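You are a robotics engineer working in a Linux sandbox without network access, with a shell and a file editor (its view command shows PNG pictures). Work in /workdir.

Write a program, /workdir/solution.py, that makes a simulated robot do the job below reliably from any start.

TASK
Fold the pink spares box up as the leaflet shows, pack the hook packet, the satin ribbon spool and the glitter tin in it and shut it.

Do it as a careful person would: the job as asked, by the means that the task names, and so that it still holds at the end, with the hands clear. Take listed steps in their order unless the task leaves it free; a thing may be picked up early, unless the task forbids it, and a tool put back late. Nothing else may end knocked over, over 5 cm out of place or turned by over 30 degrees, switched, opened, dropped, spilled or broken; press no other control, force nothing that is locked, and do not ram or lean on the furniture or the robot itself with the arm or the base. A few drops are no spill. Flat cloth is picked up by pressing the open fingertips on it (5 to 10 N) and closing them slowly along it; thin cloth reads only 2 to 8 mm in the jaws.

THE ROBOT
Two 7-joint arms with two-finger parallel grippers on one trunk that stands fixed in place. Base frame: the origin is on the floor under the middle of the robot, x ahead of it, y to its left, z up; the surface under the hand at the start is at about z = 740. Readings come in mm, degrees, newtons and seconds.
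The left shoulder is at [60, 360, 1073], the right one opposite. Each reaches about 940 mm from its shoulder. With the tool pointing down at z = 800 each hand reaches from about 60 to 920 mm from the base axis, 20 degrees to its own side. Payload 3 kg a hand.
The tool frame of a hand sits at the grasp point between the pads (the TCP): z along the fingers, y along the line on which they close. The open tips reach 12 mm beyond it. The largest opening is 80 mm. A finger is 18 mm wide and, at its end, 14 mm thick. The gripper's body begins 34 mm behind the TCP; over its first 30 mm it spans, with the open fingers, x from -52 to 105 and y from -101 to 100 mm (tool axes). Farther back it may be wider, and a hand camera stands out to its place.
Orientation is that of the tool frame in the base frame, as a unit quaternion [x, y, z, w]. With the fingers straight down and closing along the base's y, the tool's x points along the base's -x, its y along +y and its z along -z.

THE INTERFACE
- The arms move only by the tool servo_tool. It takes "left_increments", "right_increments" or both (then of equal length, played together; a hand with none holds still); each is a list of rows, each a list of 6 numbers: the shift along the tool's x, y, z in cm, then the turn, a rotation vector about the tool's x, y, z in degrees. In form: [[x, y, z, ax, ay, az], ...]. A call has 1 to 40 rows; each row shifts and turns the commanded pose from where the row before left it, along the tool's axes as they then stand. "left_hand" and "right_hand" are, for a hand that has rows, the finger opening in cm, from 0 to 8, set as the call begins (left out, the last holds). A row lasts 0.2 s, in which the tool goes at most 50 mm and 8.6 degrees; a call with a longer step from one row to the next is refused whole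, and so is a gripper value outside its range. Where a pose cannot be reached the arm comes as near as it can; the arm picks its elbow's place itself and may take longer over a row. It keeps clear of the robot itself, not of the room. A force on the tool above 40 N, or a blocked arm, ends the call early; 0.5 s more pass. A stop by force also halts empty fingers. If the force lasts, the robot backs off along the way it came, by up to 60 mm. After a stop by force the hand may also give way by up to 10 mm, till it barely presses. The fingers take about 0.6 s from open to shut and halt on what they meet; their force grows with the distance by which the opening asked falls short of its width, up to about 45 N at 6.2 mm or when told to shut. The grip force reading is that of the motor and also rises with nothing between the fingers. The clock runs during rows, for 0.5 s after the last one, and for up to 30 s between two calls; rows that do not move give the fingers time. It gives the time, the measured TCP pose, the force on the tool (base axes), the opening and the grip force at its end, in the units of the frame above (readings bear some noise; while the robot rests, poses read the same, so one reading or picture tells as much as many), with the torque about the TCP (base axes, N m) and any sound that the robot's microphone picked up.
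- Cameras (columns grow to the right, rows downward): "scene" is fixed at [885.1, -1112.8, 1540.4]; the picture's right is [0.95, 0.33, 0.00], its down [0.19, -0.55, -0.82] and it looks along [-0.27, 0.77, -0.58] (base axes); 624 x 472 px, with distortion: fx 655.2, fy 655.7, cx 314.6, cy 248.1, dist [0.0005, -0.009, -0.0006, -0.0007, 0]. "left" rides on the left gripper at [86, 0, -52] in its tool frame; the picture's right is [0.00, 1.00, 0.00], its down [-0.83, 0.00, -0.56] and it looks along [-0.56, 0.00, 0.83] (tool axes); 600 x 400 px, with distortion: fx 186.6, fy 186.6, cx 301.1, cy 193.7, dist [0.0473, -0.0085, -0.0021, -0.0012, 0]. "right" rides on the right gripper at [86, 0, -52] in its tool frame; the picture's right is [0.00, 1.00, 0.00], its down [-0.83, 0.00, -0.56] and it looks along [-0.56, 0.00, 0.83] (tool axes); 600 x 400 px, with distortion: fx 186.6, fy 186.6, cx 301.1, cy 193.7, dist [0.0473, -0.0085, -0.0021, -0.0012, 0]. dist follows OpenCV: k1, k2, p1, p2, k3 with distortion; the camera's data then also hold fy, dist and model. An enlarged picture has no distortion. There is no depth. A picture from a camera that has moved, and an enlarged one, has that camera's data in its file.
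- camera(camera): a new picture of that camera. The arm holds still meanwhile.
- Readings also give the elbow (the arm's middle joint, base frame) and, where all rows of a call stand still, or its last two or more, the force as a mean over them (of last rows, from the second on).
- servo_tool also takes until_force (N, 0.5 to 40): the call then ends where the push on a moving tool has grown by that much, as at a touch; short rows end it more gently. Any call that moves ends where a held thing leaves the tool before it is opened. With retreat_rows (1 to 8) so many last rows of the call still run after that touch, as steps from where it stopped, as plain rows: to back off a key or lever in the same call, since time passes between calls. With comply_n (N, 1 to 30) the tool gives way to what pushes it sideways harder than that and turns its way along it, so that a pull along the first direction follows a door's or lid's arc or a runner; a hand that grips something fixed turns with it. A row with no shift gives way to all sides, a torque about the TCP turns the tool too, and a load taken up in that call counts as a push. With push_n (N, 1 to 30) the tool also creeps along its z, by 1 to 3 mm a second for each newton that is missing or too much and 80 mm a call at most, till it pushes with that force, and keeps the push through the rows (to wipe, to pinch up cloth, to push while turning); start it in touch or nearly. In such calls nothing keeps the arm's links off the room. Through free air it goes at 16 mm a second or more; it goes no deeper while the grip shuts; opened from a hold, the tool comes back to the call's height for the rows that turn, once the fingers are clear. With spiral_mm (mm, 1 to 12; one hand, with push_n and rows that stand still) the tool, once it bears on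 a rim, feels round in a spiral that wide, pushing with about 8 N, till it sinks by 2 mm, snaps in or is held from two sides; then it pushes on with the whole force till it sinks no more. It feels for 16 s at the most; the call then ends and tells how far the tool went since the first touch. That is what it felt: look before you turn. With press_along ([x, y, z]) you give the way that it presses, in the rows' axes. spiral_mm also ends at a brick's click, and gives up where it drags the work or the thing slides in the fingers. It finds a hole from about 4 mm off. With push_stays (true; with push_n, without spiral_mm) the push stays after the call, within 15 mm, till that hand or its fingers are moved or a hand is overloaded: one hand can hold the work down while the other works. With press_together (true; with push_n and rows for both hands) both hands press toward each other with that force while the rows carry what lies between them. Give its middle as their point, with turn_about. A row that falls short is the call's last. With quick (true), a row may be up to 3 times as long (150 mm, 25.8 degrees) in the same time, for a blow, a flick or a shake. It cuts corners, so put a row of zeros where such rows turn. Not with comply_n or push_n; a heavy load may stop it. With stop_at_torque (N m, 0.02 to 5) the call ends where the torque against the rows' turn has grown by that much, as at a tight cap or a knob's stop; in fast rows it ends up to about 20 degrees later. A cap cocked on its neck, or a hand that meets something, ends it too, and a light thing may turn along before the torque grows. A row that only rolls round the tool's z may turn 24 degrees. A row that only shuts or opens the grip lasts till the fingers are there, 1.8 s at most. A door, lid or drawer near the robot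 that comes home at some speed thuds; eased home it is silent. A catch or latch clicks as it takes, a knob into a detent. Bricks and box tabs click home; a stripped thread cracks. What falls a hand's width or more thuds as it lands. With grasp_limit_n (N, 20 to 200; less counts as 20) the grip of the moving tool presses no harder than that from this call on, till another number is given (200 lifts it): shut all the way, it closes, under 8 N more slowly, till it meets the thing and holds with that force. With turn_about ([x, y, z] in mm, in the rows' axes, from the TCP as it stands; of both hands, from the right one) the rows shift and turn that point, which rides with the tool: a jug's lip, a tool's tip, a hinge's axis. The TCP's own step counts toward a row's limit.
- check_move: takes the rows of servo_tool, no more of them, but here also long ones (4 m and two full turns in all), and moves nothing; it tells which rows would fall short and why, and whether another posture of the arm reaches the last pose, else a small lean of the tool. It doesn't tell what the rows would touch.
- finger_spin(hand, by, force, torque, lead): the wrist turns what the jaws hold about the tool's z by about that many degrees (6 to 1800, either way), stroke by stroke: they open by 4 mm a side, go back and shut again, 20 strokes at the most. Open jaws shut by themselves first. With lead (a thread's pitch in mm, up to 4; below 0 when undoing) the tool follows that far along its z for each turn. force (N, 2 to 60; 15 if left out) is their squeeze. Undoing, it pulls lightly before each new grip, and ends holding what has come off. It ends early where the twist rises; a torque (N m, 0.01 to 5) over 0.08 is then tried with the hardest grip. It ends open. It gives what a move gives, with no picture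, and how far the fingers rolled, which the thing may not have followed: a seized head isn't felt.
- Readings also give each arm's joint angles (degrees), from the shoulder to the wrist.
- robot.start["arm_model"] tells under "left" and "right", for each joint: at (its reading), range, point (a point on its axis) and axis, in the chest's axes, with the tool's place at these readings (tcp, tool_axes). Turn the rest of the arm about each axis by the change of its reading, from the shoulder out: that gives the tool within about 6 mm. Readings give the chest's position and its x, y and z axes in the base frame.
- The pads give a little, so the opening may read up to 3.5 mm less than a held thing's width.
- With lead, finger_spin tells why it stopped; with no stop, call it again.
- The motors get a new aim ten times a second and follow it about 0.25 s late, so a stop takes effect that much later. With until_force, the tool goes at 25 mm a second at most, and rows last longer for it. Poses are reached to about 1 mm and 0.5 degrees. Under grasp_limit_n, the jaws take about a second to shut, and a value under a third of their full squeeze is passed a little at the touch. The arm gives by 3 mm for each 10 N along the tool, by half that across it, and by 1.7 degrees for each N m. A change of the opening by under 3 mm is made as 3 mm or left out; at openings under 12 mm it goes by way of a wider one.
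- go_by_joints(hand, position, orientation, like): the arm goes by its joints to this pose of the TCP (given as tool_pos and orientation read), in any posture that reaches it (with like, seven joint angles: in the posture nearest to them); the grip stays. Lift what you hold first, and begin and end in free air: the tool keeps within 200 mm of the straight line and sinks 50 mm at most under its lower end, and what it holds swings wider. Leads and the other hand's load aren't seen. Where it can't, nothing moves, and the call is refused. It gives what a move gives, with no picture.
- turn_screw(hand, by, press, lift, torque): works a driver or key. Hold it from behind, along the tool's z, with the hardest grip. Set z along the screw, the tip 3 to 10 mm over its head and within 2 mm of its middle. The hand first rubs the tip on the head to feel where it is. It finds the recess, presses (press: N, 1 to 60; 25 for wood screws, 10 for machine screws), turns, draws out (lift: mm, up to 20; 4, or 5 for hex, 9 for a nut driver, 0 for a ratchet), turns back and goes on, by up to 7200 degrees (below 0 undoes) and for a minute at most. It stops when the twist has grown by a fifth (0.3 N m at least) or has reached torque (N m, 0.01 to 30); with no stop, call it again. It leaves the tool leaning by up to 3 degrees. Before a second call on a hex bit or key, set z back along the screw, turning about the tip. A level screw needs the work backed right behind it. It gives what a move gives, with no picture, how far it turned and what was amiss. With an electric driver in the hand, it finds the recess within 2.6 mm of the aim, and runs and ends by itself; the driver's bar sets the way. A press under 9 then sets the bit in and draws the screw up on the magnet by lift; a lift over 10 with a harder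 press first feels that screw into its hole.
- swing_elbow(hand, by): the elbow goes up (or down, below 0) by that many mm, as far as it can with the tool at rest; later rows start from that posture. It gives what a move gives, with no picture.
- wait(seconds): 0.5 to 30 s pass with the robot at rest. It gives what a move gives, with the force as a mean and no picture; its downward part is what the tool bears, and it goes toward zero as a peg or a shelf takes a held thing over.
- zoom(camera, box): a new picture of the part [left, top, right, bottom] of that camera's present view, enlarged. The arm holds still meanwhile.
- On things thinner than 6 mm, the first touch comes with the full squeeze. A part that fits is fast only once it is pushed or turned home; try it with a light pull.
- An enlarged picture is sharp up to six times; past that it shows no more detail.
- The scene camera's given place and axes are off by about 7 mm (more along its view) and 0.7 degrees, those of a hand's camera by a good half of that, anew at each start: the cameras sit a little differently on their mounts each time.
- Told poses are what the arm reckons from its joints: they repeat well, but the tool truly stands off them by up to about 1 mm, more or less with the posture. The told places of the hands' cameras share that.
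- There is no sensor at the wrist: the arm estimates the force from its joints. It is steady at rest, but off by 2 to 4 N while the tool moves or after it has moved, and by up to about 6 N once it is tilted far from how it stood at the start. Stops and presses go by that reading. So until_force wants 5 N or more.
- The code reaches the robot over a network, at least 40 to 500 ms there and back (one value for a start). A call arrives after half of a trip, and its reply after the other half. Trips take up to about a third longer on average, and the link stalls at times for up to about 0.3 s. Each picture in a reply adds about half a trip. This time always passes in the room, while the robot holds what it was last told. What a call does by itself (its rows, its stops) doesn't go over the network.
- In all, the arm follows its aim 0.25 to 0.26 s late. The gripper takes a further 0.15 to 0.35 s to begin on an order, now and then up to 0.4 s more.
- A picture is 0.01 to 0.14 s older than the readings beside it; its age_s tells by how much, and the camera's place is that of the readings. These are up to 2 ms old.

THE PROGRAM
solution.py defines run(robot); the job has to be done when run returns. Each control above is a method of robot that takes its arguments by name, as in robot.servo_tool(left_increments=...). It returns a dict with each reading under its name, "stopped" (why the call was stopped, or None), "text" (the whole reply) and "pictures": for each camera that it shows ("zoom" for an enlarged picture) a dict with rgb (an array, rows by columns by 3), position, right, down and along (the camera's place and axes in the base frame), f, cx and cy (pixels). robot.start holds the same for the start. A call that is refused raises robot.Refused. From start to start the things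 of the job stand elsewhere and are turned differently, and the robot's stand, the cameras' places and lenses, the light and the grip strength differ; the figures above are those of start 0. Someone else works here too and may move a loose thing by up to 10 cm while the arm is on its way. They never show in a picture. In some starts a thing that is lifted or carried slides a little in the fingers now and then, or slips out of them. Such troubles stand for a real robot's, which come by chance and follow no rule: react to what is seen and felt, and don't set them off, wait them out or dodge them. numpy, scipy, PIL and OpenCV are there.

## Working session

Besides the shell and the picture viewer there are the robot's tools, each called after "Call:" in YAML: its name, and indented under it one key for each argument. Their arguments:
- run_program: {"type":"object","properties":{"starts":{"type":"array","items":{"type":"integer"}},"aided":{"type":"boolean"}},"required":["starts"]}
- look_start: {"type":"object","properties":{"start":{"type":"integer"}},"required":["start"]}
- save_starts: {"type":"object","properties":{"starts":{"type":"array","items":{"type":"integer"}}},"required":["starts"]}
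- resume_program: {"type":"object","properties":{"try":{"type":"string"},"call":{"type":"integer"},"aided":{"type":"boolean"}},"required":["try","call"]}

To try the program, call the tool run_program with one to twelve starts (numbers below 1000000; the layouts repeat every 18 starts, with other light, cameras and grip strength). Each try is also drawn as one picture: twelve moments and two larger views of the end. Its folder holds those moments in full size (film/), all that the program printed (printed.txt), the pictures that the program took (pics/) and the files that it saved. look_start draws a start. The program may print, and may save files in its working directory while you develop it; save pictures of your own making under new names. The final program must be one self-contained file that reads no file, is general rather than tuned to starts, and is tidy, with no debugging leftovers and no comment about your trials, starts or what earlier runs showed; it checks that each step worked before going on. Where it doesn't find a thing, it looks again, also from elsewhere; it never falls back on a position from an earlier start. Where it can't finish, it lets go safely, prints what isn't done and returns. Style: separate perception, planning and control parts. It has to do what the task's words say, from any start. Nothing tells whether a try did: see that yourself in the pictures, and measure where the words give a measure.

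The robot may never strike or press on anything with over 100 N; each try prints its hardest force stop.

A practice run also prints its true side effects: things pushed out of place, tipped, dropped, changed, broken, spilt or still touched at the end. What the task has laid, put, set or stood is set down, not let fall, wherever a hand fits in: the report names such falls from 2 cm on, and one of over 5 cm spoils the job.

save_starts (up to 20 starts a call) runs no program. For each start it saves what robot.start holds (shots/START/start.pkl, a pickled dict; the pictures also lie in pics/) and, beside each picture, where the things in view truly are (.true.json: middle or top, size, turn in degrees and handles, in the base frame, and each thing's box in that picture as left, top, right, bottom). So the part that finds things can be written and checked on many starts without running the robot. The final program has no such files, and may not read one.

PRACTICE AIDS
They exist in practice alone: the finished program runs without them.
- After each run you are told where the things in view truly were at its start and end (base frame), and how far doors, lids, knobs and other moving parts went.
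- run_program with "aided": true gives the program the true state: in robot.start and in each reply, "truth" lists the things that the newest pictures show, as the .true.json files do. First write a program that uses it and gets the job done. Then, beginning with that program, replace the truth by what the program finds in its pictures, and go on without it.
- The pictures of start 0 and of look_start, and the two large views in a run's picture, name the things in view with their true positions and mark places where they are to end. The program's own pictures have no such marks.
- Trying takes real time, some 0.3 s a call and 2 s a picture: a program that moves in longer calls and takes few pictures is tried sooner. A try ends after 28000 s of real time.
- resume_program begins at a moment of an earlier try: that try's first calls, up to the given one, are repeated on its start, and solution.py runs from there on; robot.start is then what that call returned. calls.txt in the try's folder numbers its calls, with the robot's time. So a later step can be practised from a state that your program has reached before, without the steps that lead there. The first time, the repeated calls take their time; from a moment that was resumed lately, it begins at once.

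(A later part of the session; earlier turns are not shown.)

View /workdir/runs/079_start108013/film.png

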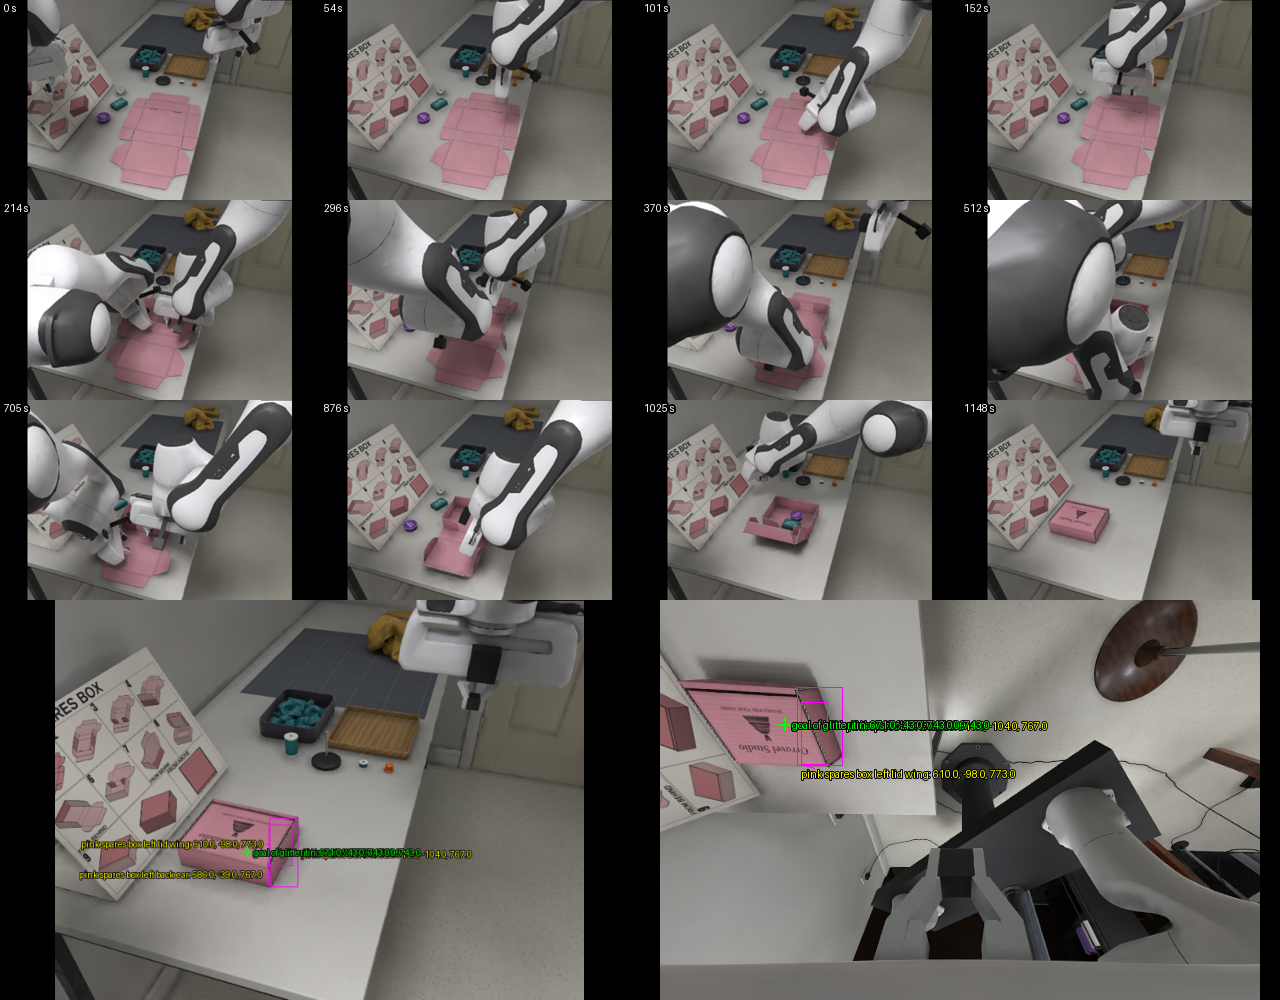

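View /workdir/dev/m.png

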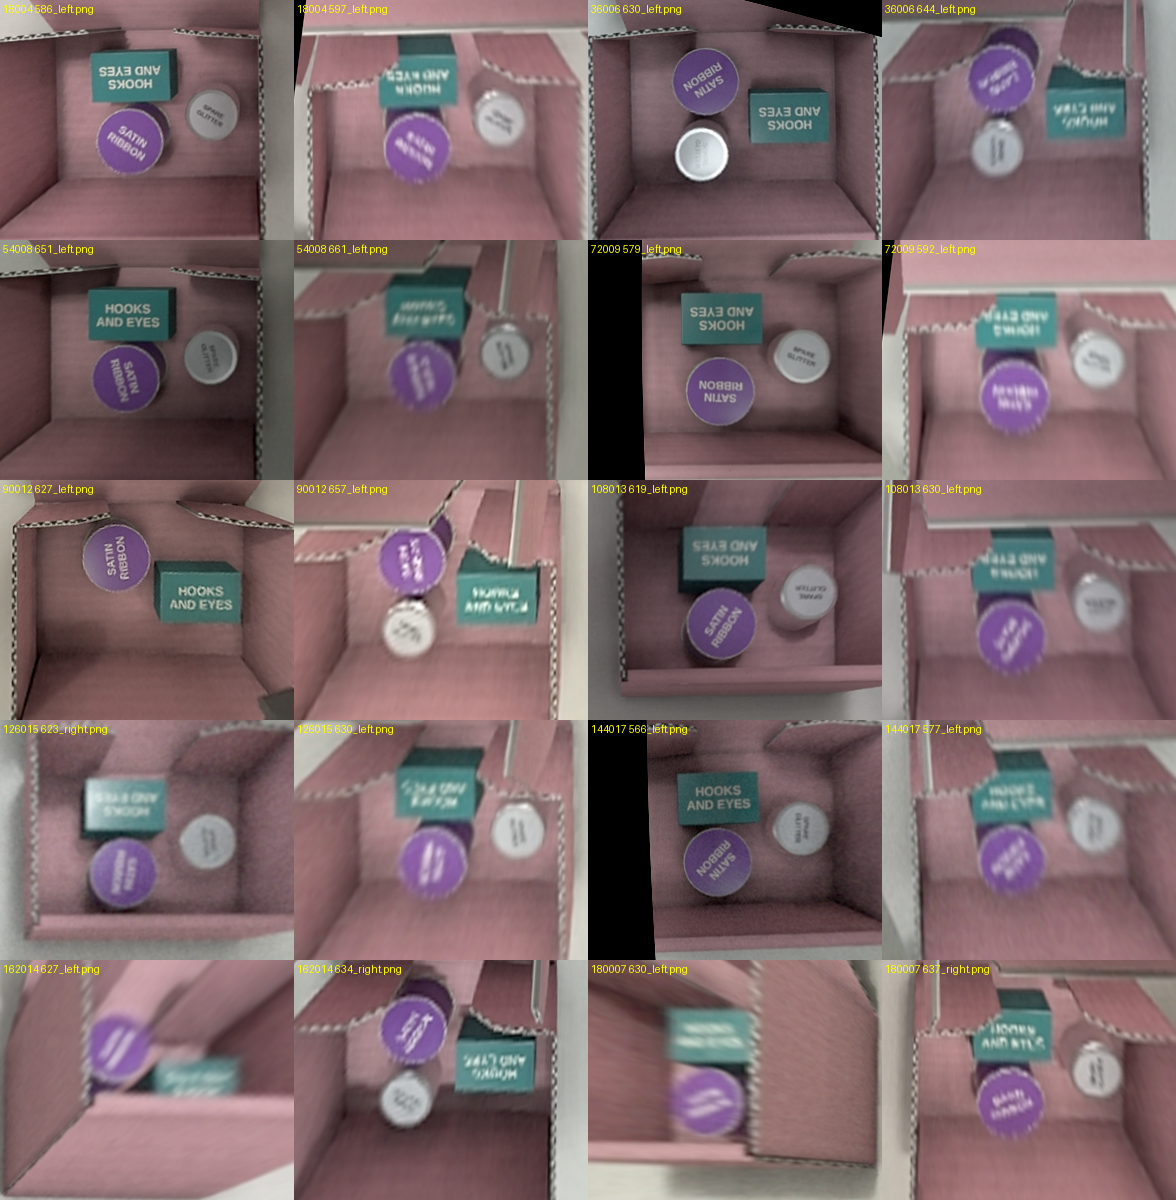

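```bash
cd /workdir; cat dev/inside.py; ls runs/079_start108013 runs/079_start108013/film | head -50
```

```text
"""inside.py RUN start:x:y:yaw ... -> dev/m.png: the latest pictures in which the box's contents show"""
import sys, glob, json, numpy as np, cv2
from PIL import Image, ImageDraw
run = sys.argv[1]
tiles = []
for arg in sys.argv[2:]:
    n, x, y, yaw = arg.split(':'); x, y, yaw = float(x), float(y), np.radians(float(yaw))
    files = sorted(glob.glob(f'/workdir/runs/{run}_start{n}/pics/*.png'), key=lambda f: int(f.split('/')[-1].split('_')[0]))[-24:]
    gx, gy = np.meshgrid(np.arange(-110, 110, 0.75), np.arange(90, -90, -0.75))
    P = np.stack([x + gx*np.cos(yaw) - gy*np.sin(yaw), y + gx*np.sin(yaw) + gy*np.cos(yaw), 0*gx + 761], -1)
    cands = []
    for f in files:
        c = json.load(open(f[:-4] + '.json'))
        d = P - np.array(c['position'])
        z = d @ np.array(c['along'])
        u, v = d @ np.array(c['right']) / z, d @ np.array(c['down']) / z
        k = c.get('dist', [0]*5); r2 = u*u + v*v; s = 1 + k[0]*r2 + k[1]*r2*r2
        im = np.array(Image.open(f).convert('RGB'))
        mu, mv = (c['f']*u*s + c['cx']).astype('f'), (c['f']*v*s + c['cy']).astype('f')
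        mu[(z < 5) | (r2 > 4)] = -10
        t = cv2.remap(im, mu, mv, cv2.INTER_CUBIC).astype(float)
        ins = (abs(gx) < 85) & (abs(gy) < 65)
        teal = ((t[..., 1] > 1.25*t[..., 0] + 4) & ins).sum(); purple = ((t[..., 2] > 1.1*t[..., 0]) & (t[..., 2] > 1.3*t[..., 1] + 4) & ins).sum()
        cands.append((f, t, min(teal, purple)))
    best = max(c[2] for c in cands)
    good = [c for c in cands if c[2] > 0.45*best]
    for f, t, _ in (good[-2:] if len(good) > 1 else good*2):
        im = Image.fromarray(np.clip(255*(t/255)**0.7, 0, 255).astype('uint8')); ImageDraw.Draw(im).text((3, 3), f'{n} {f.split("/")[-1]}', fill=(255, 255, 0)); tiles.append(np.array(im))
while len(tiles) % 4: tiles.append(0*tiles[0])
Image.fromarray(np.vstack([np.hstack(tiles[i:i+4]) for i in range(0, len(tiles), 4)])).save('/workdir/dev/m.png')
runs/079_start108013:
calls.txt
film
film.png
pics
printed.txt
solution.py

runs/079_start108013/film:
00_0s.png
01_54s.png
02_101s.png
03_152s.png
04_214s.png
05_296s.png
06_370s.png
07_512s.png
08_705s.png
09_876s.png
10_1025s.png
11_1148s.png
```

```bash
cd /workdir; python3 - <<'E'
import glob, numpy as np
from PIL import Image, ImageDraw
tiles=[]
for d in sorted(glob.glob('runs/078_start*'))+sorted(glob.glob('runs/079_start*')):
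    f=sorted(glob.glob(d+'/film/*.png'))[-1]
    im=Image.open(f).convert('RGB').resize((374,283)); ImageDraw.Draw(im).text((3,3),d.split('/')[-1],fill=(255,255,0)); tiles.append(np.array(im))
Image.fromarray(np.vstack([np.hstack(tiles[i:i+4]) for i in range(0,20,4)])).save('dev/ends.png')
E
head -5 runs/079_start90012/calls.txt | cut -c1-250; for d in runs/078_start* runs/079_start*; do echo "$d $(cmp -s $d/solution.py solution.py && echo same) $(grep -ciE 'thud|slip|left the|leaves|crack' $d/calls.txt)"; done; grep -hiE 'thud|slip|left the|leaves|crack' runs/078_start*/calls.txt runs/079_start*/calls.txt | cut -c1-220 | head -20; grep -nE "open\(|np\.load|imread|pickle|truth|savez|imwrite" solution.py
```

```text
1 0.1 s camera
2 1.1 s servo_tool
3 1.2 s camera
4 2.2 s servo_tool
5 2.2 s camera
runs/078_start1000 same 0
runs/078_start10011 same 0
runs/078_start2017 same 0
runs/078_start3002 same 0
runs/078_start4007 same 0
runs/078_start5006 same 0
runs/078_start6001 same 0
runs/078_start7007 same 0
runs/078_start8008 same 0
runs/078_start9000 same 0
runs/079_start108013 same 0
runs/079_start126015 same 0
runs/079_start144017 same 0
runs/079_start162014 same 0
runs/079_start180007 same 0
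runs/079_start18004 same 0
runs/079_start36006 same 0
runs/079_start54008 same 0
runs/079_start72009 same 0
runs/079_start90012 same 0
```

View /workdir/dev/ends.png

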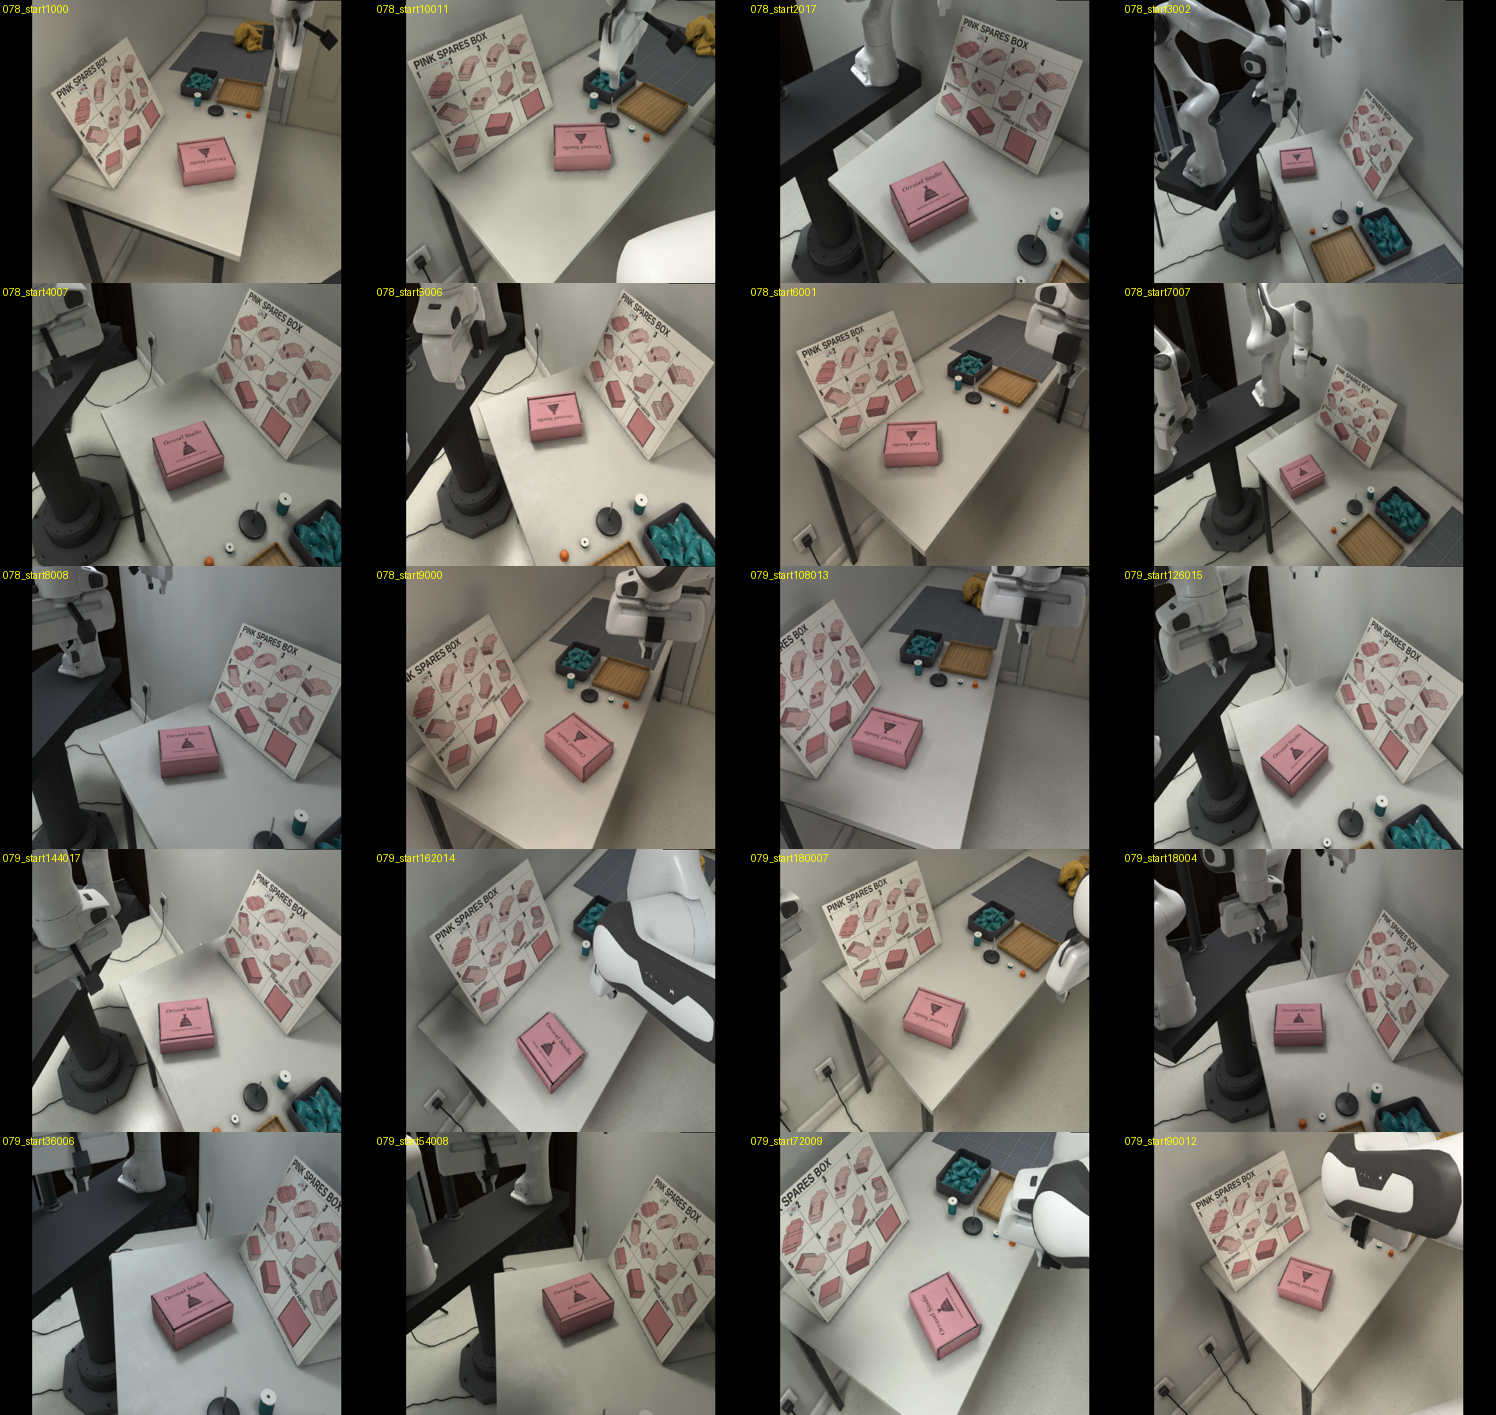

